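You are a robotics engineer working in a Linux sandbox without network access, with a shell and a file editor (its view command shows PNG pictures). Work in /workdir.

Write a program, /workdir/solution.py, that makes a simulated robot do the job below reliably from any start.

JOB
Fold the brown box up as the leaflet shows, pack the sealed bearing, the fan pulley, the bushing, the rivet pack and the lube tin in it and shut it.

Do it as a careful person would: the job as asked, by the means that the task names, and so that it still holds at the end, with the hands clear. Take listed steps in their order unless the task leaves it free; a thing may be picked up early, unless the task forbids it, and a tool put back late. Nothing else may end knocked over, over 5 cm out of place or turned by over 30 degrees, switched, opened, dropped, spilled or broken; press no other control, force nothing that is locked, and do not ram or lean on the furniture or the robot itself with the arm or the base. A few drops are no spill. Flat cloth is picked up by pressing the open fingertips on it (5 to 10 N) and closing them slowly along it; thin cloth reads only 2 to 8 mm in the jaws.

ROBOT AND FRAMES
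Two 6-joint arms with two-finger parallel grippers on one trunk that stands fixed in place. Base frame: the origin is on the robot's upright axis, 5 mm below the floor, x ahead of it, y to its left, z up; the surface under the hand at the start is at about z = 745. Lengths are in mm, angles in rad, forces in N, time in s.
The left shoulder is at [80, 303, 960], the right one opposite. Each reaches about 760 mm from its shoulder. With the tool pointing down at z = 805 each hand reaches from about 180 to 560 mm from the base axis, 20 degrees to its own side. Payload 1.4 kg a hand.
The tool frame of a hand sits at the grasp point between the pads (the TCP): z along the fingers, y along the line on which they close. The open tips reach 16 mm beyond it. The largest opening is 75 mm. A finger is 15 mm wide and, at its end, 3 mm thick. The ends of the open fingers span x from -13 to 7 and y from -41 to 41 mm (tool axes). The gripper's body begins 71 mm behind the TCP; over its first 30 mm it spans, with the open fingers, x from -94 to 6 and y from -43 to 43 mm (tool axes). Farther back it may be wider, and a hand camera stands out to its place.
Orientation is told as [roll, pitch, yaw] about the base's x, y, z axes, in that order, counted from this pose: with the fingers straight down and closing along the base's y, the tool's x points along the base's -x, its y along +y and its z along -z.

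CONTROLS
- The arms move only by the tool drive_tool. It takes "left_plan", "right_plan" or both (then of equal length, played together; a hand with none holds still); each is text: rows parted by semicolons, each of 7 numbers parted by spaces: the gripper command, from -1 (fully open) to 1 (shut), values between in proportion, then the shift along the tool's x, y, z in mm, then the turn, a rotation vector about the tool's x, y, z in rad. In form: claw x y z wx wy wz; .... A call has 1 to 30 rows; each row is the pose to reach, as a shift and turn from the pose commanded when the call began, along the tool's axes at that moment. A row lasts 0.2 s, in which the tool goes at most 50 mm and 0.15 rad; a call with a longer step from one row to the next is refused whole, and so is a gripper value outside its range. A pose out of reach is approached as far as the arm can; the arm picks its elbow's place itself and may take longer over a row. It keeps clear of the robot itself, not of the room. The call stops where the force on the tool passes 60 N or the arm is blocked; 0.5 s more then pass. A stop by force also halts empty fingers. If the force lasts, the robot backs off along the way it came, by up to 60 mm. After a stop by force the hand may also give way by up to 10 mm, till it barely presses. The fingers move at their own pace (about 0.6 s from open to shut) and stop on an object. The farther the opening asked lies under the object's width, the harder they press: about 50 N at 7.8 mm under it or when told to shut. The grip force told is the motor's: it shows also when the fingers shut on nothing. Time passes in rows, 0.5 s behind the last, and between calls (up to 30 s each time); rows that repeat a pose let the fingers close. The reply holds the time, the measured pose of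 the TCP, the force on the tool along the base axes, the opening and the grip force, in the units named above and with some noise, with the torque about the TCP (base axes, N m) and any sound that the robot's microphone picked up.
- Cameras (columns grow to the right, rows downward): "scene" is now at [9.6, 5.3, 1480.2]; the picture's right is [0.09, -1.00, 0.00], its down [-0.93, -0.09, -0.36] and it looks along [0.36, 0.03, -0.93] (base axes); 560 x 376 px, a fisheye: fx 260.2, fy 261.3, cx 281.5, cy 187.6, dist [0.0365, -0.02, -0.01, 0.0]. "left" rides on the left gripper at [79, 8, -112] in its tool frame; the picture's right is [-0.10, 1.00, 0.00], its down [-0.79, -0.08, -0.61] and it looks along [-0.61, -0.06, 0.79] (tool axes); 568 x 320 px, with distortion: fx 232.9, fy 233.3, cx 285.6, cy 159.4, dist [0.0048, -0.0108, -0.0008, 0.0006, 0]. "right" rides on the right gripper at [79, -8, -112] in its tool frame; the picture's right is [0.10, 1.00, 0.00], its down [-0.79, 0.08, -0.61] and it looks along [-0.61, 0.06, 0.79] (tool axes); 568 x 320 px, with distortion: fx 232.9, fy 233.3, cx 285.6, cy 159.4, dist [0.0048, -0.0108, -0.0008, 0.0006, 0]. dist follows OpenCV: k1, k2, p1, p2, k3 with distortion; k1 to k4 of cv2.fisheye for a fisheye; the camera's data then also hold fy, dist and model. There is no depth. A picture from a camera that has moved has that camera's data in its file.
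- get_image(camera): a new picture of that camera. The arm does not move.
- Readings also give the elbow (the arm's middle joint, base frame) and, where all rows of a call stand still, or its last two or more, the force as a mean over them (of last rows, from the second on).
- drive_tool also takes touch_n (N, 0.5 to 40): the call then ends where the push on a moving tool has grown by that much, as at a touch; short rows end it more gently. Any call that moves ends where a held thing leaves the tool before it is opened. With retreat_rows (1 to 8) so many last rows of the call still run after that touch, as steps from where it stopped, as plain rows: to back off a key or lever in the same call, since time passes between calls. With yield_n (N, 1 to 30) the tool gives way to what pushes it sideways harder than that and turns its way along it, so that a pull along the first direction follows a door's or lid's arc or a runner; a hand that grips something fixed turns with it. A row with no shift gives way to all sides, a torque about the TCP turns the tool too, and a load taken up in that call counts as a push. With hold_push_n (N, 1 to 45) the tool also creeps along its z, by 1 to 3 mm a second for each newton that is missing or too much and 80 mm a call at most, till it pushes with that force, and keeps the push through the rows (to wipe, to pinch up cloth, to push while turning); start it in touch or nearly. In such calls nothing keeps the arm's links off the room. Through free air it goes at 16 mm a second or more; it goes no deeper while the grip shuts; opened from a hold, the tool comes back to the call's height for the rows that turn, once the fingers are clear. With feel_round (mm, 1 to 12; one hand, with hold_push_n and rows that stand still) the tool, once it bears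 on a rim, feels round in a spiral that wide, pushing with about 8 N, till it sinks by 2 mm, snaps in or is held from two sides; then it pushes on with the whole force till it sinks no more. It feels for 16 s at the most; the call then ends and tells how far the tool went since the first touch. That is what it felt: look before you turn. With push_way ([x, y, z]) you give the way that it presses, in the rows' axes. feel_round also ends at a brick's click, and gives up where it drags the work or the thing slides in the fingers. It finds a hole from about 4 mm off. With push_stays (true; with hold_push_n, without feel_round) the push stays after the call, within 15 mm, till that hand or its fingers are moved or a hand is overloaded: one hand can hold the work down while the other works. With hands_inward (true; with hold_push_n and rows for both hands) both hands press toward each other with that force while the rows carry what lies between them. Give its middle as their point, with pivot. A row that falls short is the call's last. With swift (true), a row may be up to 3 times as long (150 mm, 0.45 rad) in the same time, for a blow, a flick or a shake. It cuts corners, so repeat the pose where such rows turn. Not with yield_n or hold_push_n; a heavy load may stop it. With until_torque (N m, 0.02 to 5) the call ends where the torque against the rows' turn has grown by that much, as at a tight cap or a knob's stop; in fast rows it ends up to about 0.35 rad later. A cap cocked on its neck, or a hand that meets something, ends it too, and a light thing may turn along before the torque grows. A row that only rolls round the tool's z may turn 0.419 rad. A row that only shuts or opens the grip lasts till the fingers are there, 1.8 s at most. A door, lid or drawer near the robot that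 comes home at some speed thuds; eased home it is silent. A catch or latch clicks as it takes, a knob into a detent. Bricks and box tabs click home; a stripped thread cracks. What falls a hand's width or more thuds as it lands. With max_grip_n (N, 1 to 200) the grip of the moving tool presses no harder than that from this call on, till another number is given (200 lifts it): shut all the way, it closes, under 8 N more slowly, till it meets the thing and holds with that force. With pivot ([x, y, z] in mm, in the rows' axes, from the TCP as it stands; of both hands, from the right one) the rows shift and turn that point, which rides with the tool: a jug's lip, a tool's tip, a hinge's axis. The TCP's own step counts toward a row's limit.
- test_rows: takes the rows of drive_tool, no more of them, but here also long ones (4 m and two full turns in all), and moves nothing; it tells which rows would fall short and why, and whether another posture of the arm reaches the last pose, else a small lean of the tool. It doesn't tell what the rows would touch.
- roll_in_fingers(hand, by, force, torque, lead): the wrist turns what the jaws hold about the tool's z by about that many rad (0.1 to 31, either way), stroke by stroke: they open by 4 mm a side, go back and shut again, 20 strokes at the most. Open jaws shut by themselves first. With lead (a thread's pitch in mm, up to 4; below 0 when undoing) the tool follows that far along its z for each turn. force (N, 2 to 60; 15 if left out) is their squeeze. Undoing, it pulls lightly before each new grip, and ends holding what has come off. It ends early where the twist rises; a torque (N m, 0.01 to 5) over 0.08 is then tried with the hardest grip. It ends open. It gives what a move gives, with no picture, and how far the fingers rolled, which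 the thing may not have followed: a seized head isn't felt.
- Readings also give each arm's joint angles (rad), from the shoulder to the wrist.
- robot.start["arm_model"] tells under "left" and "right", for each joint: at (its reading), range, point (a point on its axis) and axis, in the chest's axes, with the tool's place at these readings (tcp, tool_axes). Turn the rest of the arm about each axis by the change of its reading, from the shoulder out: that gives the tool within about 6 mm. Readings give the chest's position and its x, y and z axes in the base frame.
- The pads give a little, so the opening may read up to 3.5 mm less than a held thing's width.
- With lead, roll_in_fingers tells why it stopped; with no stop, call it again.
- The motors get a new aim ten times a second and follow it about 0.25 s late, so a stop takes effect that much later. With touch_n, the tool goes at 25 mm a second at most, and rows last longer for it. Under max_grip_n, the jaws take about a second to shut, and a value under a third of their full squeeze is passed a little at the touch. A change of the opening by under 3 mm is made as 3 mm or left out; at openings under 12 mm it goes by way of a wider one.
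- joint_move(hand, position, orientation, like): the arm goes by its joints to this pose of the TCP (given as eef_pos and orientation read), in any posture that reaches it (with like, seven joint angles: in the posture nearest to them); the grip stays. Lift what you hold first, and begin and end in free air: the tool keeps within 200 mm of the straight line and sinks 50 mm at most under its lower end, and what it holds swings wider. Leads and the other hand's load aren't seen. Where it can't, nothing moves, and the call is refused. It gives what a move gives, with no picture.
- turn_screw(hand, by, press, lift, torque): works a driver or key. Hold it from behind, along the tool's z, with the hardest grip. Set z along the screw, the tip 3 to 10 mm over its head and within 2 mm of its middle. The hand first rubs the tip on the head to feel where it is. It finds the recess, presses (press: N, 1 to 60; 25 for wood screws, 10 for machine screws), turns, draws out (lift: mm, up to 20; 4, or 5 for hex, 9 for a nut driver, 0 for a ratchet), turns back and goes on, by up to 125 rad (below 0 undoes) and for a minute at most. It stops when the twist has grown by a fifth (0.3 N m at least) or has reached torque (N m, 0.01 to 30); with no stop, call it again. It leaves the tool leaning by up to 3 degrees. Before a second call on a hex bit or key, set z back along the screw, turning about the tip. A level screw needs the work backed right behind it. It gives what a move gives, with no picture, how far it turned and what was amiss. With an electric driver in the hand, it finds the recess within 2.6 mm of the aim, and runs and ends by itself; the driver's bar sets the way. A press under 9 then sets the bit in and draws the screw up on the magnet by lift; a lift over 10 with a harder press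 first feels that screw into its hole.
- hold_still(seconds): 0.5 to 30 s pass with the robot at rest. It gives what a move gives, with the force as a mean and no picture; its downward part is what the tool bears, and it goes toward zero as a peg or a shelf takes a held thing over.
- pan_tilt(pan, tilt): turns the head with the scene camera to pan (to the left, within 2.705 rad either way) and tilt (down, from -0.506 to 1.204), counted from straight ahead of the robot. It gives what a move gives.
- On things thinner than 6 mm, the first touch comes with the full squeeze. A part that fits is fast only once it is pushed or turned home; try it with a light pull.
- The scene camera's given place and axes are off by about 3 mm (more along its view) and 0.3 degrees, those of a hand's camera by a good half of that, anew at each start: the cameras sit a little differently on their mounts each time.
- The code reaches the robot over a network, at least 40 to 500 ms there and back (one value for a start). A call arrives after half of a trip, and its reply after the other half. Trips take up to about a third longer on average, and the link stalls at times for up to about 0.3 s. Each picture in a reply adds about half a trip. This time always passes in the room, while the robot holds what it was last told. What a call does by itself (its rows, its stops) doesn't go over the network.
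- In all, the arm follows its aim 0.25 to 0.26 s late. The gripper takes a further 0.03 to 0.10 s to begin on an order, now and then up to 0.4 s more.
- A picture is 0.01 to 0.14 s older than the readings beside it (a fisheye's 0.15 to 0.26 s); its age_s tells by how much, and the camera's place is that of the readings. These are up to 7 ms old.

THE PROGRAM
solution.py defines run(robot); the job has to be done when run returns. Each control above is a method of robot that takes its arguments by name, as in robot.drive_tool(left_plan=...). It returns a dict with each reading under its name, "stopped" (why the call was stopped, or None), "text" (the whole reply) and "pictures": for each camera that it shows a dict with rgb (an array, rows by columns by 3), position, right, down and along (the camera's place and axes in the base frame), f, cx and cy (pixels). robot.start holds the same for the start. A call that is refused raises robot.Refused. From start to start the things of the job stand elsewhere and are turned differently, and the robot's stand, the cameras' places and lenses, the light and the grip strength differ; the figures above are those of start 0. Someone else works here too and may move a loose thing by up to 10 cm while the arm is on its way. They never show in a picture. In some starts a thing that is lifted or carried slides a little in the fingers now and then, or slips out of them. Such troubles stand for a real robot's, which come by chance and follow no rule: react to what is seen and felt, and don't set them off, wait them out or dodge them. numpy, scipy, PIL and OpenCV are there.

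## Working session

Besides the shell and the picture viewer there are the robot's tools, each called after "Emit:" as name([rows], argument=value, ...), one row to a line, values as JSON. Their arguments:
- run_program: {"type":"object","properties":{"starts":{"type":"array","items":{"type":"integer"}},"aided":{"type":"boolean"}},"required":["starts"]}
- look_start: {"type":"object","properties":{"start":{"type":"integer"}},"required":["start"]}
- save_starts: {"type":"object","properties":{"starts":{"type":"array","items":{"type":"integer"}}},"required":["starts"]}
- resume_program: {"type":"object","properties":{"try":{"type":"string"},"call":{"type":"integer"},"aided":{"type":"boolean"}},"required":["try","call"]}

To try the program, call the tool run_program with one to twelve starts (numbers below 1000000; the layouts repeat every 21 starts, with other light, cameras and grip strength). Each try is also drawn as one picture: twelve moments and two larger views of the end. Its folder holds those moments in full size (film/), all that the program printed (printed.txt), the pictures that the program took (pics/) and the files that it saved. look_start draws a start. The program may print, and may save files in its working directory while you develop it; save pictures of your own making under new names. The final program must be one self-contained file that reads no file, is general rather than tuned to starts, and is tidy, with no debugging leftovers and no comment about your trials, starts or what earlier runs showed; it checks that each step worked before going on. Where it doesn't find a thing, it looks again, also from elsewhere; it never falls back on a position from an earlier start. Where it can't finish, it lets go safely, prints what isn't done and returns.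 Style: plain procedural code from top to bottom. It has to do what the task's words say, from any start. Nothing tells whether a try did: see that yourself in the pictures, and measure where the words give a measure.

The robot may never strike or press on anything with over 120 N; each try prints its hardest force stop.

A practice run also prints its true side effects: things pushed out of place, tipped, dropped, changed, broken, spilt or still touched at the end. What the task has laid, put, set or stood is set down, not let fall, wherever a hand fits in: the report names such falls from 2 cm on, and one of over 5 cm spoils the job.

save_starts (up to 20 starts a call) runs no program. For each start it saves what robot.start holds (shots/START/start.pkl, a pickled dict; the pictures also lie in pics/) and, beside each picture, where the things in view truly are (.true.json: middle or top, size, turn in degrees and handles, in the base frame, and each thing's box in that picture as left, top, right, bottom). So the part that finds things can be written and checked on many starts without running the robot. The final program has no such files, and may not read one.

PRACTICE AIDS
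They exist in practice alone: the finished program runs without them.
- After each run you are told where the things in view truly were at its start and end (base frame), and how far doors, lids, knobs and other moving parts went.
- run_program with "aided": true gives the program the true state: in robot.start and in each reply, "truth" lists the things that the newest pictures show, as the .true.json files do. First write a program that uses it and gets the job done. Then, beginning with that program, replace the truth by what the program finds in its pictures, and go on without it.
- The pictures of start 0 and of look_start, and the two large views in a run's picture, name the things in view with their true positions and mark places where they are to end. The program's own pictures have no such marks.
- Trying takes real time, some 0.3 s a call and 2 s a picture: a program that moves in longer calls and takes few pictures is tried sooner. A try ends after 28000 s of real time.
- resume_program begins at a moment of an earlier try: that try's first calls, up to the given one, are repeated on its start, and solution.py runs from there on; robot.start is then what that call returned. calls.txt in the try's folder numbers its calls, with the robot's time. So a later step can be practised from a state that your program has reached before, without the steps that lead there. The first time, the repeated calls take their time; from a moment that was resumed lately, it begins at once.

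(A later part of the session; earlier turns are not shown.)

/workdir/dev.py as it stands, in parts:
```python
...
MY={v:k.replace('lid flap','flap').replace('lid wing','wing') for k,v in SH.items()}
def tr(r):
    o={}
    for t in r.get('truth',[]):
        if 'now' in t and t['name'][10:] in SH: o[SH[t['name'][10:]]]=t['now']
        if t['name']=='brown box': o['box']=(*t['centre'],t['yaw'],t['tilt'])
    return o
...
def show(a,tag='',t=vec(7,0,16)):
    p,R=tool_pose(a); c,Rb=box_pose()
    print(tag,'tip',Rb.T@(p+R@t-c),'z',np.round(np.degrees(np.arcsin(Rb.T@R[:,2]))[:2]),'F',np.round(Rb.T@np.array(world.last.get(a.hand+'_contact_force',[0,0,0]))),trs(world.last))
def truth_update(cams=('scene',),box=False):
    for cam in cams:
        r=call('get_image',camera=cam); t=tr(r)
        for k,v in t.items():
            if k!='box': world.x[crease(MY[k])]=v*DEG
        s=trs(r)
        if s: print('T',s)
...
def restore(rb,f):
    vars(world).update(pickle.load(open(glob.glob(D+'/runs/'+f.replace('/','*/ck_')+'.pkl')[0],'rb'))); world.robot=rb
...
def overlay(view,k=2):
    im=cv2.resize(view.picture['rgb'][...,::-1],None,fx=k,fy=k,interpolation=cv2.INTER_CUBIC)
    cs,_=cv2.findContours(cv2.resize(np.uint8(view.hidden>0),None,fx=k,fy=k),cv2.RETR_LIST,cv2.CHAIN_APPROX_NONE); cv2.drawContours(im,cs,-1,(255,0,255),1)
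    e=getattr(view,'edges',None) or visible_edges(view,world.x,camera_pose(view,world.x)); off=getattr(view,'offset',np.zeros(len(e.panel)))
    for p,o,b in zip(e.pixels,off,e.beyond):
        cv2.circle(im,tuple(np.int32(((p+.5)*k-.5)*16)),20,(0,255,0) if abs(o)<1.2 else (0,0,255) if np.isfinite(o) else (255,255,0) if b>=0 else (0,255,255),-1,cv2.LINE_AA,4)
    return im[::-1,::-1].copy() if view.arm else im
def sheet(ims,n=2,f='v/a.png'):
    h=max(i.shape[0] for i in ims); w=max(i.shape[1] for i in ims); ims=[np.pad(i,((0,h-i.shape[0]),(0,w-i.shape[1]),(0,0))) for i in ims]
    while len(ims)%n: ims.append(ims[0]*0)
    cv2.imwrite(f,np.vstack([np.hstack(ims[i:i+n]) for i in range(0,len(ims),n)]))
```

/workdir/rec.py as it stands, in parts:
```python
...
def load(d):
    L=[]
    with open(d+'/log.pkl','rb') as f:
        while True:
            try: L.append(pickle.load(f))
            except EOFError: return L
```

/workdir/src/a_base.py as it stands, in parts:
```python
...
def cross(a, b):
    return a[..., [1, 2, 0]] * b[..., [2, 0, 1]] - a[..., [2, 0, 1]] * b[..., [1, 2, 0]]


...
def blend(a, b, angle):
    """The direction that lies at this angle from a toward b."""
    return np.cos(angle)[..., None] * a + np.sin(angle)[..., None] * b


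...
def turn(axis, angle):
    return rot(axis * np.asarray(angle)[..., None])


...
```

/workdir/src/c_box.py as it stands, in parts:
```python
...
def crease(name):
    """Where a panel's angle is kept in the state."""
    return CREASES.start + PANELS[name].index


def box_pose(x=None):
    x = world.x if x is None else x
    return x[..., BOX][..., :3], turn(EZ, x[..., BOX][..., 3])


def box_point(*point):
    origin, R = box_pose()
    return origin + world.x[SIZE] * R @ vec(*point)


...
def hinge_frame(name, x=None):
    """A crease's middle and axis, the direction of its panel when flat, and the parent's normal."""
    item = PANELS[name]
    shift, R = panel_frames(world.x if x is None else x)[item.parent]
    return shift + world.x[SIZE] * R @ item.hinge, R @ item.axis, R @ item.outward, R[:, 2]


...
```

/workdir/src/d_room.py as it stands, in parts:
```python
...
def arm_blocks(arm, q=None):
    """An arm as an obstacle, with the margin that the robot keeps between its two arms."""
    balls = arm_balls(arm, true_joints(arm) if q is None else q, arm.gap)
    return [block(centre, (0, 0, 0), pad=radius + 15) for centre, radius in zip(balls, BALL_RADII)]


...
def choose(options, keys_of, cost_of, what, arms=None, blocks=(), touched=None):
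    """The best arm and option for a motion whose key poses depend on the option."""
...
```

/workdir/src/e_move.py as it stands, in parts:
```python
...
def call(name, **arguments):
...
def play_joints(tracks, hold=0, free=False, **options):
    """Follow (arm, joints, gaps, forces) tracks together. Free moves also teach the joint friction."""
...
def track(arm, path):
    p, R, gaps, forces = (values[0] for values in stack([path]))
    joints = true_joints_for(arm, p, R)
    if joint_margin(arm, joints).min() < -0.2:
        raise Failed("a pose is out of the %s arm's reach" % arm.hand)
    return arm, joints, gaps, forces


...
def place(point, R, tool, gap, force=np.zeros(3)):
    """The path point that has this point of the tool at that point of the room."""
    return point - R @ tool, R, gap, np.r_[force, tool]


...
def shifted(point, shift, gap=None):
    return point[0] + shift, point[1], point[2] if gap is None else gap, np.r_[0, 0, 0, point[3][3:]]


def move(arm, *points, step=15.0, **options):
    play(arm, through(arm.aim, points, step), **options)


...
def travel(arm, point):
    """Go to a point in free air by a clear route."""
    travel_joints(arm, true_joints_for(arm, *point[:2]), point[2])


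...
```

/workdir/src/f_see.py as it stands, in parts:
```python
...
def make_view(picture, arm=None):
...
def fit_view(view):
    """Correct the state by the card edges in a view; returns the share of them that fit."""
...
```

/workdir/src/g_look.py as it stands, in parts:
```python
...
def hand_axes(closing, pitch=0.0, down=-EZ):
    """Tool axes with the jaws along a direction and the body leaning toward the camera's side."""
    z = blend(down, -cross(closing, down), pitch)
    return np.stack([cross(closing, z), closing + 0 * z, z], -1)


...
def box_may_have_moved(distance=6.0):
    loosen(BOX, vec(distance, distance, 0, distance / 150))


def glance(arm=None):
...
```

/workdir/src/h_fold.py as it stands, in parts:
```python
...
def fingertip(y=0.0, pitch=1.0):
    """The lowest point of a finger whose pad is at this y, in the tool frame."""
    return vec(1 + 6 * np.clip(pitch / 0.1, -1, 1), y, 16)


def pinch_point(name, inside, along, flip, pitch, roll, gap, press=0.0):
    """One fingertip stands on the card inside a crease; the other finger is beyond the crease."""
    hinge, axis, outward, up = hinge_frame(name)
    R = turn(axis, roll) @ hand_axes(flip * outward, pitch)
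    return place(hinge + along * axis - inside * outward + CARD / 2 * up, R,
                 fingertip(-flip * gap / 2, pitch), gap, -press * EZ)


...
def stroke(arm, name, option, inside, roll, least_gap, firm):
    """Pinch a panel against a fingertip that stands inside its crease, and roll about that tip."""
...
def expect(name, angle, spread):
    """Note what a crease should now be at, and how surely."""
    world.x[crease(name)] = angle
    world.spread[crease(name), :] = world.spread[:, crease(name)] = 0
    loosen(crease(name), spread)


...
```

```bash
cd /workdir && cat src/g_look.py src/h_fold.py dev.py exp.py rec.py solution.py lg.py mont.py sync.py
```

```text
# ---------------------------------------------------------------- looking

def hand_axes(closing, pitch=0.0, down=-EZ):
    """Tool axes with the jaws along a direction and the body leaning toward the camera's side."""
    z = blend(down, -cross(closing, down), pitch)
    return np.stack([cross(closing, z), closing + 0 * z, z], -1)


def everything_but(arm):
    return fixed_blocks() + card_blocks() + part_blocks(arm.load) + [table_block()] + arm_blocks(other(arm))


def viewpoints(arm, targets, low, high, room):
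    """Postures in free air near some points, with the share of these that the hand camera sees."""
    random = np.random.default_rng(1)
    count = 1500
    p = random.choice(targets, count) + random.uniform([-90, -90, low], [90, 90, high], (count, 3))
    R = rot(random.uniform(-0.6, 0.6, (count, 3)) * [1, 1, 0]) \
        @ hand_axes(blend(EY, -EX, random.uniform(-2.2, 2.2, count)), np.full(count, 0.25))
    q = true_joints_for(arm, p, R)
    good = np.nonzero(joint_margin(arm, q) > 0.15)[0]
    good = good[clearance(arm, q[good], 75.0, everything_but(arm)) > room]
    local = ((targets - p[good, None]) @ R[good] - arm.camera[0]) @ arm.camera[1]
    blank = world.open_view[arm.hand]
    seen = (sample(blank.hidden, lens(blank.picture, local), 1) == 0) & (local[..., 2] > 0.5 * norm(local))
    return q[good], seen.mean(1)


def calibrate(arm, count=8):
    """Find an arm's errors from views of the flat blank in postures as unlike as can be."""
    rim = (np.abs(EDGE_POINTS[:, 0]) > 130) | (np.abs(EDGE_POINTS[:, 1] - 80) > 270)
    targets = card_points(world.x, EDGE_POINTS[rim][::4], EDGE_PANEL[rim][::4])
    views, visited = [], []
    while len(views) < count:
        if len(visited) > 2 * count:
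            raise Failed("the %s camera does not show the blank" % arm.hand)
        q, seen = viewpoints(arm, targets, 50, 170, 35 if len(views) > 1 else 75)
        if not len(q):
            break
        novelty = np.min([norm((q - before) * [2, 2, 1.5, 1, 1, 0.6]) for before in visited] or [1], 0)
        visited.append(q[np.argmax(novelty * np.minimum(seen, 0.4 if len(views) > 1 else 1))])
        travel_joints(arm, visited[-1], 75.0)
        view = take_view(arm)
        if fit_view(view):
            views.append(view)
    rest(arm)
    return views


def calibrate_arms():
    before = world.spread.copy()
    scene = take_view()
    fit_view(scene)
    taken = [calibrate(arm) for arm in world.arms]
    world.spread = before
    fit_view(scene)
    for views in filter(None, taken):
        fit_fingertips(views)
        log("cal", [round(fit_view(view), 2) for view in views])  # DEV


def box_may_have_moved(distance=6.0):
    loosen(BOX, vec(distance, distance, 0, distance / 150))


def glance(arm=None):
    before = world.x.copy()  # DEV
    view = take_view(arm)
    share = fit_view(view)
    log("glance", arm and arm.hand, round(share, 2), (world.x - before)[BOX] * [1, 1, 1, 57.3])  # DEV
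    return share


# ---------------------------------------------------------------- folding

FIRM_PRESS, FIRM_PINCH, PRESS, PINCH = 33.0, 18.0, 22.0, 11.0
TIPS_LEVEL = -2.3 * DEG


def fingertip(y=0.0, pitch=1.0):
    """The lowest point of a finger whose pad is at this y, in the tool frame."""
    return vec(1 + 6 * np.clip(pitch / 0.1, -1, 1), y, 16)


def pinch_point(name, inside, along, flip, pitch, roll, gap, press=0.0):
    """One fingertip stands on the card inside a crease; the other finger is beyond the crease."""
    hinge, axis, outward, up = hinge_frame(name)
    R = turn(axis, roll) @ hand_axes(flip * outward, pitch)
    return place(hinge + along * axis - inside * outward + CARD / 2 * up, R,
                 fingertip(-flip * gap / 2, pitch), gap, -press * EZ)


def pinch_roll(arm, name, pitch):
    """How far the hand is rolled about a crease."""
    _, _, outward, up = hinge_frame(name)
    closing = tool_pose(arm)[1][:, 1]
    return np.arctan((closing @ up) / (closing @ outward))


def stroke(arm, name, option, inside, roll, least_gap, firm):
    """Pinch a panel against a fingertip that stands inside its crease, and roll about that tip."""
    def at(roll, gap, press=0.0, order=None):
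        p, R, _, force = pinch_point(name, inside, *option, roll, gap, press)
        return p, R, gap if order is None else order, force

    level, press, squeeze = (TIPS_LEVEL, FIRM_PRESS, FIRM_PINCH) if firm else (0.0, PRESS, PINCH)
    move(arm, shifted(at(level, 75), 8 * EZ), step=10, free=True)
    move(arm, at(level, 75), at(level, 75, 4), at(level, 75, press), step=3)
    first_gap = grip(arm, least_gap, squeeze)
    move(arm, at(roll / 2, first_gap - 2, press, least_gap), step=6)
    gaps = [first_gap, arm.read_gap]  # DEV
    aim = roll - (0 if least_gap else 4 * DEG)
    move(arm, at(aim, arm.read_gap - 2, press, least_gap), step=6)
    gaps += [arm.read_gap, round(pinch_roll(arm, name, option[2]) / DEG)]  # DEV
    short = roll - pinch_roll(arm, name, option[2])
    if short > (4 if least_gap else 1) * DEG:
        aim += min(short, 8 * DEG)
        move(arm, at(aim, arm.read_gap, press, least_gap), step=3)
    roll, gap = pinch_roll(arm, name, option[2]), arm.read_gap
    show(arm, "stroke d=%.0f %s" % (inside, gaps + [gap]), fingertip(-option[1] * gap / 2, option[2]))  # DEV
    move(arm, at(aim, gap, 8, gap + 15), at(aim - 5 * DEG, min(gap + 25, 75), 3, 75),
         shifted(at(aim - 12 * DEG, 75), 6 * EZ), shifted(at(0, 75), 25 * EZ), step=10)
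    return first_gap, gap, roll


def expect(name, angle, spread):
    """Note what a crease should now be at, and how surely."""
    world.x[crease(name)] = angle
    world.spread[crease(name), :] = world.spread[:, crease(name)] = 0
    loosen(crease(name), spread)


def raise_panel(name, goal, alongs=(0,)):
    """Ratchet a panel up, stroke by stroke, till it rests at the goal angle."""
    def keys(along, flip, pitch):
        def at(*state):
            return pinch_point(name, 25, along, flip, pitch, *state)
        return [shifted(at(TIPS_LEVEL, 75), 55 * EZ), at(TIPS_LEVEL, 75, FIRM_PRESS),
                at(31 * DEG, 65, FIRM_PRESS - 4), at(33 * DEG, 25, PRESS)]

    arm, option = choose(list(product(alongs, (1, -1), np.arange(-20, 41, 10) * DEG)), keys,
                         lambda along, flip, pitch: abs(along) / 200 + abs(pitch - 0.2) / 2,
                         "fold the " + name, blocks=part_blocks())
    width = PANELS[name].width * world.x[SIZE]
    rest(other(arm))
    travel(arm, keys(*option)[0])
    box_may_have_moved()
    glance(arm)
    for _ in range(6):
        angle = world.x[crease(name)]
        if angle > goal - 4 * DEG:
            break
        inside = min(69 - width * np.cos(angle), 31)
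        if angle < 28 * DEG:
            roll, least_gap = 31 * DEG, inside + width / 3
        else:
            roll, least_gap = goal + world.spring - 90 * DEG, 0
        first_gap, gap, roll = stroke(arm, name, option, inside, roll, least_gap, angle < 7 * DEG)
        reached = roll + np.arccos(np.clip((gap - CARD / 2 - inside * np.cos(roll)) / width, 0, 1))
        expect(name, max(angle, reached - world.spring), 10 * DEG)
        box_may_have_moved()
        glance(arm)
        log("  reached %.0f, seen %.1f" % (reached / DEG, world.x[crease(name)] / DEG), trs(world.last))  # DEV
    move(arm, shifted(arm.aim, 40 * EZ))
    return arm


import glob,os,pickle
D=os.path.dirname(os.path.abspath(__file__))
for f in sorted(glob.glob(D+'/src/*.py')): exec(compile(open(f).read(),f,'exec'))
np.set_printoptions(suppress=True,precision=1,linewidth=200)
SH={'left side':'Ls','right side':'Rs','left front ear':'Lfe','right front ear':'Rfe','left back ear':'Lbe','right back ear':'Rbe','front wall':'F','wall top':'T','inner wall':'I','back wall':'B','lid':'Lid','lid flap':'Fl','left lid wing':'Lw','right lid wing':'Rw'}
MY={v:k.replace('lid flap','flap').replace('lid wing','wing') for k,v in SH.items()}
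def tr(r):
    o={}
    for t in r.get('truth',[]):
        if 'now' in t and t['name'][10:] in SH: o[SH[t['name'][10:]]]=t['now']
        if t['name']=='brown box': o['box']=(*t['centre'],t['yaw'],t['tilt'])
    return o
_seen={}
def trs(r,all=False):
    o=[]
    for k,v in sorted(tr(r).items()):
        v=tuple(int(a) for a in v) if k=='box' else round(v)
        if all or _seen.get(k,0)!=v: o.append(f'{k}={v}'.replace(' ',''))
        _seen[k]=v
    return ' '.join(o)
log=lambda *a:print(*[np.array(v) if isinstance(v,list) and v and isinstance(v[0],np.floating) else v for v in a])
def show(a,tag='',t=vec(7,0,16)):
    p,R=tool_pose(a); c,Rb=box_pose()
    print(tag,'tip',Rb.T@(p+R@t-c),'z',np.round(np.degrees(np.arcsin(Rb.T@R[:,2]))[:2]),'F',np.round(Rb.T@np.array(world.last.get(a.hand+'_contact_force',[0,0,0]))),trs(world.last))
def truth_update(cams=('scene',),box=False):
    for cam in cams:
        r=call('get_image',camera=cam); t=tr(r)
        for k,v in t.items():
            if k!='box': world.x[crease(MY[k])]=v*DEG
        s=trs(r)
        if s: print('T',s)
def save(tag):
    pickle.dump({k:v for k,v in vars(world).items() if k not in('robot','last')},open(f'ck_{tag}.pkl','wb')); print('CK',tag,'calls',world.robot.n,'t',world.robot.t)
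def restore(rb,f):
    vars(world).update(pickle.load(open(glob.glob(D+'/runs/'+f.replace('/','*/ck_')+'.pkl')[0],'rb'))); world.robot=rb
def setup18(rb):
    begin(rb); world.x[BOX]=380,-100,742,5*DEG
    world.parts={n:SimpleNamespace(centre=vec(*c),size=vec(*s),yaw=y*DEG) for n,c,s,y in(('b',(631,-260,748),(52,52,15),0),('p',(410,-363,751),(56,56,21),0),('u',(295,-346,749),(37,37,17),0),('r',(462,314,750),(64,41,20),-128),('t',(443,445,750),(48,48,20),0))}
    world.furniture=[block((740,30,840),(90,220,100))]
    for a in world.arms: take_control(a)
    for a in world.arms: rest(a)
    call('pan_tilt',pan=-.1,tilt=1.05); truth_update()
def snapshot(): return {'world':pickle.dumps({k:v for k,v in vars(world).items() if k not in('robot','last','views')})}
def overlay(view,k=2):
    im=cv2.resize(view.picture['rgb'][...,::-1],None,fx=k,fy=k,interpolation=cv2.INTER_CUBIC)
    cs,_=cv2.findContours(cv2.resize(np.uint8(view.hidden>0),None,fx=k,fy=k),cv2.RETR_LIST,cv2.CHAIN_APPROX_NONE); cv2.drawContours(im,cs,-1,(255,0,255),1)
    e=getattr(view,'edges',None) or visible_edges(view,world.x,camera_pose(view,world.x)); off=getattr(view,'offset',np.zeros(len(e.panel)))
    for p,o,b in zip(e.pixels,off,e.beyond):
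        cv2.circle(im,tuple(np.int32(((p+.5)*k-.5)*16)),20,(0,255,0) if abs(o)<1.2 else (0,0,255) if np.isfinite(o) else (255,255,0) if b>=0 else (0,255,255),-1,cv2.LINE_AA,4)
    return im[::-1,::-1].copy() if view.arm else im
def sheet(ims,n=2,f='v/a.png'):
    h=max(i.shape[0] for i in ims); w=max(i.shape[1] for i in ims); ims=[np.pad(i,((0,h-i.shape[0]),(0,w-i.shape[1]),(0,0))) for i in ims]
    while len(ims)%n: ims.append(ims[0]*0)
    cv2.imwrite(f,np.vstack([np.hstack(ims[i:i+n]) for i in range(0,len(ims),n)]))
from dev import *
def run(rb):
    restore(rb,'015/dragged'); L,R=world.arms; world.spring=26*DEG
    for n in('right side','left side'):
        a=raise_panel(n,89*DEG,(-40,0,40))
    rest(a); glance(); save('sides')
import pickle,time
class Rec:
    def __init__(s,robot):
        s.r=robot; s.start=robot.start; s.Refused=robot.Refused; s.f=open('log.pkl','wb'); s.note={}; s.n=0; s.t=0
        pickle.dump(('start',{},robot.start,{}),s.f)
    def __getattr__(s,name):
        fn=getattr(s.r,name)
        def g(**k):
            t=time.time(); r=fn(**k); s.n+=1; s.t=r.get('time',s.t)
            pickle.dump((name,k,r,dict(s.note,wall=time.time()-t,n=s.n)),s.f); s.f.flush(); s.note={}
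            return r
        return g
def load(d):
    L=[]
    with open(d+'/log.pkl','rb') as f:
        while True:
            try: L.append(pickle.load(f))
            except EOFError: return L
import sys,traceback
sys.path.insert(0,'/workdir')
import rec, exp
def run(robot):
    try: exp.run(rec.Rec(robot))
    except Exception as e: print('EXC',repr(e),[f'{f.name}:{f.lineno}' for f in traceback.extract_tb(e.__traceback__)[1:]])
import sys,glob,rec
from dev import *
d=sorted(glob.glob(f'runs/{sys.argv[1]}*'))[-1]; L=rec.load(d)
a,b=[int(v) if v else None for v in sys.argv[2].split(':')]
for i,(n,k,r,_) in list(enumerate(L))[a:b]:
    s=f"{i} {n[:5]} t={r.get('time')} "
    for h in('left','right'):
        if h+'_plan' in k:
            s+=f"{h[0]} n={k[h+'_plan'].count(';')+1} p={np.array(r[h+'_eef_pos']).round()} g={r[h+'_finger_gap']} G={r[h+'_grip_force']} F={np.array(r[h+'_contact_force']).round()} "
            if len(sys.argv)>3: s+=str(np.array(r[h+'_joint angles'])[JOINTS].round(2).tolist())
    print(s,r.get('stopped') or '',[(q[:30],r[q]) for q in r if 'reach' in q or 'sound' in q or 'heard' in q] or '',trs(r))
import sys,cv2,glob,numpy as np
d=sys.argv[1]
if not d.startswith('runs'): d=sorted(glob.glob(f'runs/{d}*'))[-1]
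sel=sys.argv[2:]; fs=sorted(glob.glob(d+'/pics/*.png'),key=lambda f:int(f.split('/')[-1].split('_')[0]))
if sel and ':' in sel[0]:
    a=[int(v) if v else None for v in sel[0].split(':')]
    fs=[f for f in fs if len(sel)<2 or sel[1] in f.split('/')[-1]][slice(*a)]
elif sel: fs=[f for f in fs if str(int(f.split('/')[-1].split('_')[0])) in sel]
ims=[]
for f in fs:
    im=cv2.imread(f)
    im=cv2.resize(im[70:250,120:440],(568,320),interpolation=cv2.INTER_CUBIC) if 'scene' in f else im[::-1,::-1].copy()
    cv2.putText(im,f.split('/')[-1][:-4],(4,16),0,.5,(0,255,255),1); ims.append(im)
n=3 if len(ims)>4 else 2
while len(ims)%n: ims.append(ims[0]*0)
cv2.imwrite('v/a.png',np.vstack([np.hstack(ims[i:i+n]) for i in range(0,len(ims),n)]))
import sys,glob,rec
from dev import *
d=sorted(glob.glob(f'runs/{sys.argv[1]}*'))[-1]; L=rec.load(d); s=pickle.load(open('shots/18/start.pkl','rb'))
A={h:make_arm(s,h,0) for h in('left','right')}; C={}
for i,(n,k,r,_) in enumerate(L):
    for h,a in A.items():
        if n=='joint_move' and k['hand']==h: C[h]=(vec(*k['position']),Rotation.from_euler('xyz',k['orientation']).as_matrix()@TOOL_DOWN)
        elif h+'_plan' in k:
            v=vec(*k[h+'_plan'].split(';')[-1].split()); p,R=C[h]; C[h]=(p+R@v[1:4],R@rot(v[4:]))
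        else: continue
        read_arm(a,r); p,R,P,X=chain(a,a.q)
        tq=cross(X,p-P)@vec(*r[h+'_contact_force'])*1e-3+X@vec(*r[h+'_wrist_torque'])
        print(i,h[0],C[h][0].round(),a.read_p.round(),'lead',((solve_joints(a,*C[h])-a.q)*1e3).round(),'fromF',(-tq/STIFFNESS*1e3).round())
```

```bash
cd /workdir; ls runs; ls runs/017_start18; cat runs/017_start18/printed.txt | head -80
```

```text
004_start4
005_start4
006_start18
007_start18
008_start18
009_start18
010_start18
011_start18
013_start18
014_start18
015_start18
016_start18
017_start18
calls.txt
ck_sides.pkl
film
film.png
log.pkl
pics
printed.txt
solution.py
choose fold the right side right [0.0, -1.0, 0.35] 0.08
glance right 0.91 [ 2.   1.9 -0.  -0.1]
stroke d=21 [68.3, 66.4, 61.9, 30, 61.9] tip [78.8 -2.6  0.4] z [28. 20.] F [ 0.  0. 23.] Rs=47 box=(430,-109,742,5,0)
glance right 0.86 [ 4.6  0.6 -0.  -0.2]
  reached 59, seen 29.2 Rs=20 box=(434,-104,742,5,0)
stroke d=27 [61.0, 38.4, 0.0, 20, 0.0] tip [80.2 -1.4 -0.1] z [25. 20.] F [ 3.  0. 19.] Rs=10 box=(445,-108,742,7,0)
glance right 0.56 [-4.1  0.1  0.   1.8]
  reached 117, seen 90.9 box=(431,-104,742,7,0)
choose fold the left side right [0.0, 1.0, 0.17] 0.62
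glance right 0.78 [-0.3  4.7  0.   1. ]
stroke d=21 [68.5, 66.5, 61.8, 32, 61.8] tip [-85.9  -2.2   1.5] z [-31.  10.] F [-3. -0. 26.] Ls=49 box=(426,-104,742,7,0)
glance right 0.55 [-7.7 -1.8  0.1 -0.4]
  reached 60, seen 30.4 Ls=21 box=(424,-108,742,7,0)
stroke d=28 [71.3, 67.5, 63.5, 21, 61.3] tip [-76.8  -2.    1.2] z [-25.  10.] F [-3. -0. 20.] Ls=62 box=(423,-108,742,7,0)
glance right 0.5 [-6.4 -1.1  0.1 -0.1]
  reached 69, seen 36.2 Ls=29 box=(418,-113,742,7,0)
stroke d=30 [71.3, 66.8, 61.9, 21, 59.7] tip [-73.1   0.3   1.1] z [-24.  10.] F [-3.  1. 20.] Ls=67 box=(419,-112,742,7,0)
glance right 0.51 [-3.9 -0.6  0.  -0.3]
  reached 75, seen 41.1 Ls=34 box=(415,-118,742,7,0)
stroke d=31 [70.1, 64.0, 57.0, 20, 49.4] tip [-74.4  -0.6   1.6] z [-25.  10.] F [-2. -0. 21.] Ls=81 box=(416,-117,742,7,0)
glance right 0.44 [-1.5 -0.1  0.  -2.1]
  reached 91, seen 61.0 Ls=39 box=(421,-118,742,7,0)
stroke d=31 [60.2, 50.3, 43.3, 22, 31.7] tip [-84.2   0.4   2.1] z [-25.  10.] F [-4. -1. 20.] Ls=72 box=(431,-117,742,7,0)
glance right 0.0 [0. 0. 0. 0.]
  reached 113, seen 87.0 Ls=40 box=(442,-121,742,5,0)
glance None 0.0 [0. 0. 0. 0.]
CK sides calls 62 t 205.9
```

```bash
cd /workdir && cat > t6.py <<'EOF'
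import sys,rec
from dev import *
L=rec.load('runs/017_start18')
ims=[]
last={}
for i,(n,k,r,note) in enumerate(L):
    last.update(tr(r))
    if n=='get_image' and 'world' in note:
        vars(world).update(pickle.loads(note['world']))
        arm={a.hand:a for a in world.arms}.get(k['camera'])
        for kk,v in last.items():
            if kk!='box': expect(MY[kk],v*DEG,1e-3)
        v=make_view(r['pictures'][k['camera']],arm)
        s=fit_view(v)
        print(i,round(s,2),world.x[BOX],last['box'],last['Ls'],last['Rs'],last.get('Rfe'),last.get('Rbe'),last.get('Lfe'),last.get('Lbe'))
        ims.append(overlay(v))
sheet([ims[1],ims[5]],1)
EOF
python t6.py
```

```text
2 0.91 [ 429.4 -104.6  746.4    0.1] (429.0, -109.0, 742.0, 5.0, 0) 0.0 0.0 0.0 0.0 0.0 0.0
9 0.86 [ 432.4 -103.7  746.4    0.1] (434.0, -104.0, 742.0, 5.0, 0) 0.0 19.6 0.0 0.0 0.0 0.0
17 0.88 [ 430.1 -103.4  746.4    0.1] (431.0, -104.0, 742.0, 7.0, 0) 0.0 9.6 0.0 0.1 0.0 0.0
20 0.89 [ 429.9 -101.1  746.6    0.1] (431.0, -104.0, 742.0, 7.0, 0) 0.0 9.6 0.0 0.1 0.0 0.0
27 0.79 [ 422.9 -105.   746.6    0.1] (424.0, -108.0, 742.0, 7.0, 0) 20.6 9.6 0.0 0.1 0.0 0.0
35 0.78 [ 417.7 -110.7  746.7    0.1] (418.0, -113.0, 742.0, 7.0, 0) 28.8 9.6 0.0 0.1 0.0 0.0
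43 0.8 [ 414.9 -116.1  746.7    0.1] (415.0, -118.0, 742.0, 7.0, 0) 33.8 9.6 0.0 0.1 0.0 0.0
51 0.67 [ 419.9 -116.9  746.7    0.1] (421.0, -118.0, 742.0, 7.0, 0) 39.3 9.6 0.0 0.1 0.0 0.0
59 0.0 [ 410.3 -102.9  746.7    0.1] (442.0, -121.0, 742.0, 5.0, 0) 39.5 9.7 0.0 0.1 0.0 0.0
62 0.96 [ 438.5 -119.   746.8    0.1] (442.0, -121.0, 742.0, 5.0, 0) 39.5 9.7 0.0 0.1 0.0 0.0
```

View /workdir/v/a.png

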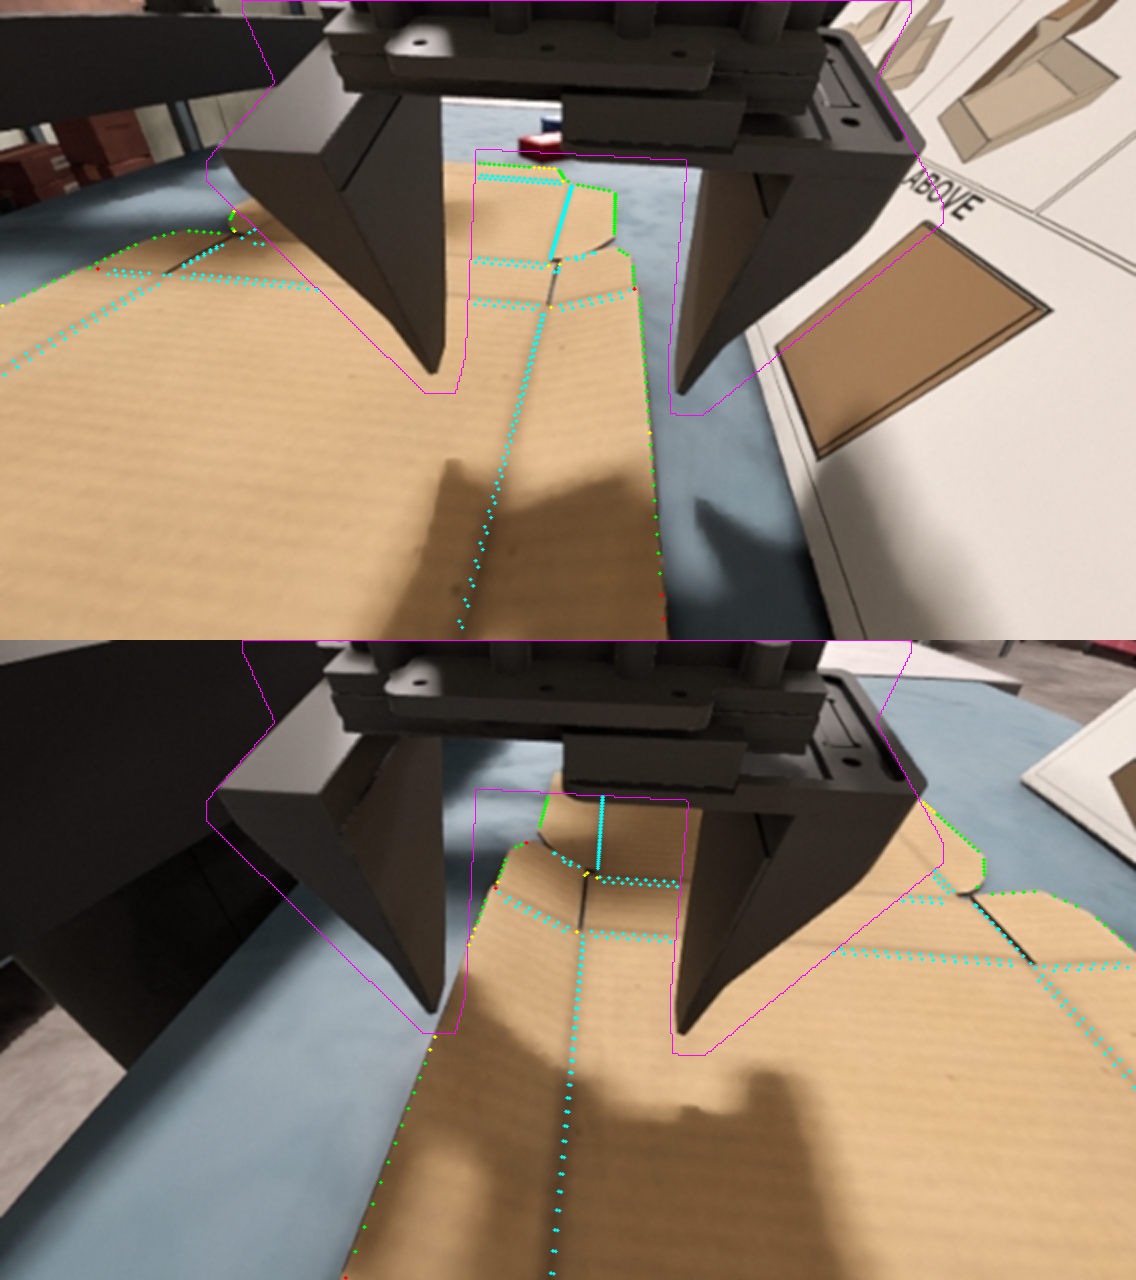

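```bash
cd /workdir && cat > exp.py <<'EOF'
from dev import *
def look(arm=None):
    truth_update((arm.hand if arm else 'scene',)); box_may_have_moved(); glance(arm)
def hold_point(x,y,yaw,pitch,force):
    c,Rb=box_pose(); R=hand_axes(Rb@blend(EX,EY,np.array(yaw)),np.array(pitch))
    return place(box_point(x,y,CARD/2),R,fingertip(0,pitch),50,force)
def push_point(name,along,flip,pitch,th,F,out=0):
    h,ax,o,up=hinge_frame(name); d=blend(o,up,np.array(th)); n=cross(ax,d)
    roll=np.interp(th/DEG,[20,60,110,180],[-22,-22,0,10])*DEG
    R=turn(ax,roll)@hand_axes(flip*o,np.array(pitch))
    k=np.clip((th-roll-80*DEG)/(20*DEG),0,1)
    tool=vec(4,flip*37.5,16-12*(1-k)); r=48-12*k
    f=F*n-d*F*np.interp(th/DEG,[20,60],[0.7,0])
    return place(h+along*ax+r*d-1.5*n+out*o,R,tool,75,f)
def run(rb):
    restore(rb,'015/dragged'); L,R=world.arms; n='left side'
    opt=(-30,1,20*DEG)
    travel(R,shifted(pinch_point(n,21,*opt,0.,75),50*EZ)); look(R)
    stroke(R,n,opt,21,31*DEG,37,True); look(R)
    _,ho=choose(list(product((0,20),(60,),np.arange(0,360,30)*DEG,(-.4,-.2,.3,.6))),lambda *o:[shifted(hold_point(*o,0*EZ),60*EZ),hold_point(*o,-28*EZ)],lambda *o:0,'hold',[L],arm_blocks(R))
    travel(L,shifted(hold_point(*ho,0*EZ),40*EZ)); move(L,hold_point(*ho,0*EZ),hold_point(*ho,-28*EZ),step=8)
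    for top,wait in((50,0),(70,0),(70,10),(90,0),(110,0),(130,0),(130,10),(150,0),(175,0),(175,10)):
        a=world.x[crease(n)]
        move(R,shifted(push_point(n,*opt,a,0,10),30*EZ),push_point(n,*opt,a,0,10),step=12)
        ths=np.r_[a,np.arange(a,top*DEG,5*DEG),top*DEG]
        path=[push_point(n,*opt,t,min((t-a)/DEG/27,1)*6.5) for t in ths]
        hp=[hold_point(*ho,-28*EZ-p[3][:3]*[.5,.5,0]) for p in path]
        play_joints([track(R,path),track(L,hp)],hold=2)
        show(R,'top %d'%top,vec(4,37.5,16))
        if wait: call('hold_still',seconds=wait); show(R,' waited',vec(4,37.5,16))
        now=tr(world.last)['Ls']*DEG
        path=[push_point(n,*opt,t,0) for t in np.linspace(now,max(a,now*.4),10)]; path.append(push_point(n,*opt,max(a,now*.4),0,15))
        play_joints([track(R,path),track(L,[hold_point(*ho,-28*EZ)])],hold=2); R.aim=path[-1]
        print('  rest',tr(world.last)['Ls']); call('hold_still',seconds=3); print('  later',tr(world.last)['Ls'])
        move(R,shifted(R.aim,30*EZ)); look(R)
EOF
```

```text
(no output)
```

Emit:
resume_program(try="015_start18", call=47, aided=true)

```text
start 18: the program ran to its end; ended at 309 s after 86 calls; force stops 0; side effects: spares box is still touched; picture: runs/018_start18/film.png
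truly, at the start (base frame, mm): brown box middle [380.0, -100.0, 742.0], turned 5.0 degrees; sealed bearing middle [631.0, -260.0, 748.0], turned 115.0 degrees; brown box inside top [380.0, -98.0, 743.0], turned 5.0 degrees; fan pulley middle [410.0, -363.0, 751.0], turned 34.0 degrees; bushing middle [295.0, -346.0, 749.0], turned -121.0 degrees; rivet pack middle [462.0, 314.0, 750.0], turned -128.0 degrees; lube tin middle [443.0, 445.0, 750.0], turned -180.0 degrees; brown box wall top middle [393.0, -243.0, 742.0], turned to -0.0 degrees (shut 90.0, open 0.0); brown box inner wall middle [395.0, -270.0, 742.0], turned to 0.0 degrees (shut 90.0, open 0.0); brown box lid middle [361.0, 125.0, 742.0], turned to 0.0 degrees (shut 90.0, open 0.0); brown box front wall middle [390.0, -216.0, 742.0], turned to -0.0 degrees (shut 90.0, open 0.0); brown box back wall middle [371.0, 15.0, 742.0], turned to -0.0 degrees (shut 90.0, open 0.0); brown box left lid wing middle [246.0, 119.0, 742.0], turned to 0.0 degrees (shut 90.0, open 0.0); brown box left front ear middle [265.0, -228.0, 742.0], turned to -0.0 degrees (shut 90.0, open 0.0); brown box left back ear middle [246.0, 4.0, 742.0], turned to 0.0 degrees (shut 90.0, open 0.0); brown box lid flap middle [352.0, 231.0, 742.0], turned to 0.0 degrees (shut 90.0, open 0.0)
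truly, at the end (base frame, mm): brown box middle [489.0, -88.0, 742.0], turned 17.0 degrees; sealed bearing middle [658.0, -261.0, 748.0], turned 103.0 degrees; brown box inside top [488.0, -87.0, 743.0], turned 17.0 degrees; fan pulley middle [410.0, -363.0, 751.0], turned 34.0 degrees; bushing middle [295.0, -346.0, 749.0], turned -121.0 degrees; rivet pack middle [462.0, 314.0, 750.0], turned -128.0 degrees; lube tin middle [443.0, 445.0, 750.0], turned -180.0 degrees; brown box back wall middle [455.0, 23.0, 742.0], turned to 0.0 degrees (shut 90.0, open 0.0); brown box left side middle [391.0, -118.0, 766.0], turned to 87.9 degrees (shut 90.0, open 0.0); brown box left front ear middle [418.0, -232.0, 766.0], turned to -14.3 degrees (shut 90.0, open 0.0); brown box right back ear middle [575.0, 58.0, 742.0], turned to 0.0 degrees (shut 90.0, open 0.0); brown box right side middle [609.0, -52.0, 742.0], turned to 0.0 degrees (shut 90.0, open 0.0); brown box left back ear middle [351.0, -11.0, 765.0], turned to -14.2 degrees (shut 90.0, open 0.0); brown box front wall middle [522.0, -199.0, 742.0], turned to 0.4 degrees (shut 90.0, open 0.0); brown box lid middle [423.0, 128.0, 742.0], turned to -0.0 degrees (shut 90.0, open 0.0); brown box wall top middle [530.0, -225.0, 742.0], turned to 0.0 degrees (shut 90.0, open 0.0)
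truly, parts that move: brown box wall top turns from 90 (shut) to 0 (open) degrees: -0 at the start, -0 to -0 on the way, 0 at the end; brown box inner wall turns from 90 (shut) to 0 (open) degrees: 0 at the start, 0 to 0 on the way, 0 at the end; brown box lid turns from 90 (shut) to 0 (open) degrees: 0 at the start, -0.1 to 0 on the way, -0 at the end; brown box front wall turns from 90 (shut) to 0 (open) degrees: -0 at the start, -0 to 0.4 on the way, 0.4 at the end; brown box back wall turns from 90 (shut) to 0 (open) degrees: -0 at the start, -0 to -0 on the way, 0 at the end; brown box left lid wing turns from 90 (shut) to 0 (open) degrees: 0 at the start, 0 to 0 on the way, 0 at the end; brown box left front ear turns from 90 (shut) to 0 (open) degrees: -0 at the start, -31 to -0 on the way, -14.3 at the end; brown box left back ear turns from 90 (shut) to 0 (open) degrees: 0 at the start, -31 to 0 on the way, -14.2 at the end
T box=(429,-109,742,5,0)
glance right 0.82 [0.2 0.1 0.  0.1]
stroke d=21 [68.2, 66.0, 59.2, 32, 59.2] tip [-88.5 -32.6   2. ] z [-30.  19.] F [-3. -0. 25.] Ls=48 box=(424,-110,742,5,0)
T Ls=22 box=(425,-111,742,5,0)
glance right 0.66 [-3.4 -3.2  0.1 -0.2]
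choose hold left [20.0, 60.0, 2.62, -0.4] 0.63
top 50 tip [-120.2  -22.5   31.6] z [22. 21.] F [-5. -0. -3.] Ls=58 box=(430,-109,742,5,0)
  rest 27.1
  later 27.1
T Ls=27
glance right 0.66 [4.9 1.2 0.1 0. ]
top 70 tip [-103.7  -25.7   38.2] z [19. 20.] F [-7. -0. -5.] Ls=85 box=(433,-108,742,5,0)
  rest 42.6
  later 42.6
T Ls=43
glance right 0.81 [ 3.1  1.5  0.1 -0.2]
top 70 tip [-105.4  -25.3   37.2] z [18. 20.] F [-7. -0. -3.] Ls=86 box=(434,-109,742,5,0)
 waited tip [-104.8  -25.4   37.3] z [18. 20.] F [-8. -1. -4.] Ls=87
  rest 50.1
  later 50.1
T Ls=50 box=(435,-109,742,5,0)
glance right 0.91 [ 1.5 -0.4  0.  -0.5]
top 90 tip [-92.9 -27.9  38.3] z [10. 20.] F [-8. -1. -3.] Ls=104 box=(436,-109,742,4,0)
  rest 55.3
  later 55.3
T Ls=55 box=(437,-109,742,5,0)
glance right 0.9 [ 2.4 -0.8  0.  -0.1]
top 110 tip [-89.  -25.7  39. ] z [-0. 21.] F [-14.  -2.   4.] Ls=78 box=(459,-98,742,8,0)
  rest 55.7
  later 55.7
T Ls=56 box=(457,-99,742,7,0)
glance right 0.94 [19.9  9.   0.   3. ]
top 130 tip [-62.6 -28.7  29.8] z [ 1. 21.] F [-8.  1.  2.] Ls=134 box=(468,-95,742,10,0)
  rest 69.9
  later 69.9
T Ls=70
glance right 0.85 [10.8  4.7  0.   2.7]
top 130 tip [-66.6 -32.   29.5] z [-0. 20.] F [-8.  0.  4.] Lbe=-2 Lfe=-2 Ls=135 box=(475,-95,742,13,0)
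 waited tip [-66.5 -32.1  29.4] z [-0. 20.] F [-8. -1.  3.] Ls=136
  rest 80.5
  later 80.5
T Lbe=-1 Lfe=-1 Ls=80 box=(475,-95,742,12,0)
glance right 0.79 [ 3.5 -1.1  0.1  1.2]
top 150 tip [-63.8 -30.4  27.2] z [-4. 20.] F [-6. -1.  8.] Lbe=-9 Lfe=-9 Ls=139 box=(479,-94,742,14,0)
  rest 81.5
  later 81.5
T Lbe=-1 Lfe=-1 Ls=82 box=(479,-94,742,13,0)
glance right 0.84 [ 6.9  3.5 -0.1  2.2]
top 175 tip [-64.2 -30.4  24.2] z [-9. 20.] F [-3. -0. 13.] Lbe=-17 Lfe=-17 Ls=143 box=(484,-91,742,16,0)
  rest 83.3
  later 83.3
T Lbe=-4 Lfe=-4 Ls=83 box=(484,-91,742,15,0)
glance right 0.82 [ 4.9  3.4 -0.1  2.1]
top 175 tip [-58.1 -29.9  25.9] z [-7. 20.] F [-3. -1. 14.] Lbe=-27 Lfe=-27 Ls=146 box=(489,-89,742,17,0)
 waited tip [-57.3 -29.6  25.2] z [-7. 20.] F [-2. -1. 12.] Lbe=-31 Lfe=-31 Ls=147
  rest 87.9
  later 87.9
T Lbe=-14 Lfe=-14 Ls=88 box=(489,-88,742,17,0)
glance right 0.69 [4.1 3.4 0.  1.3]
```

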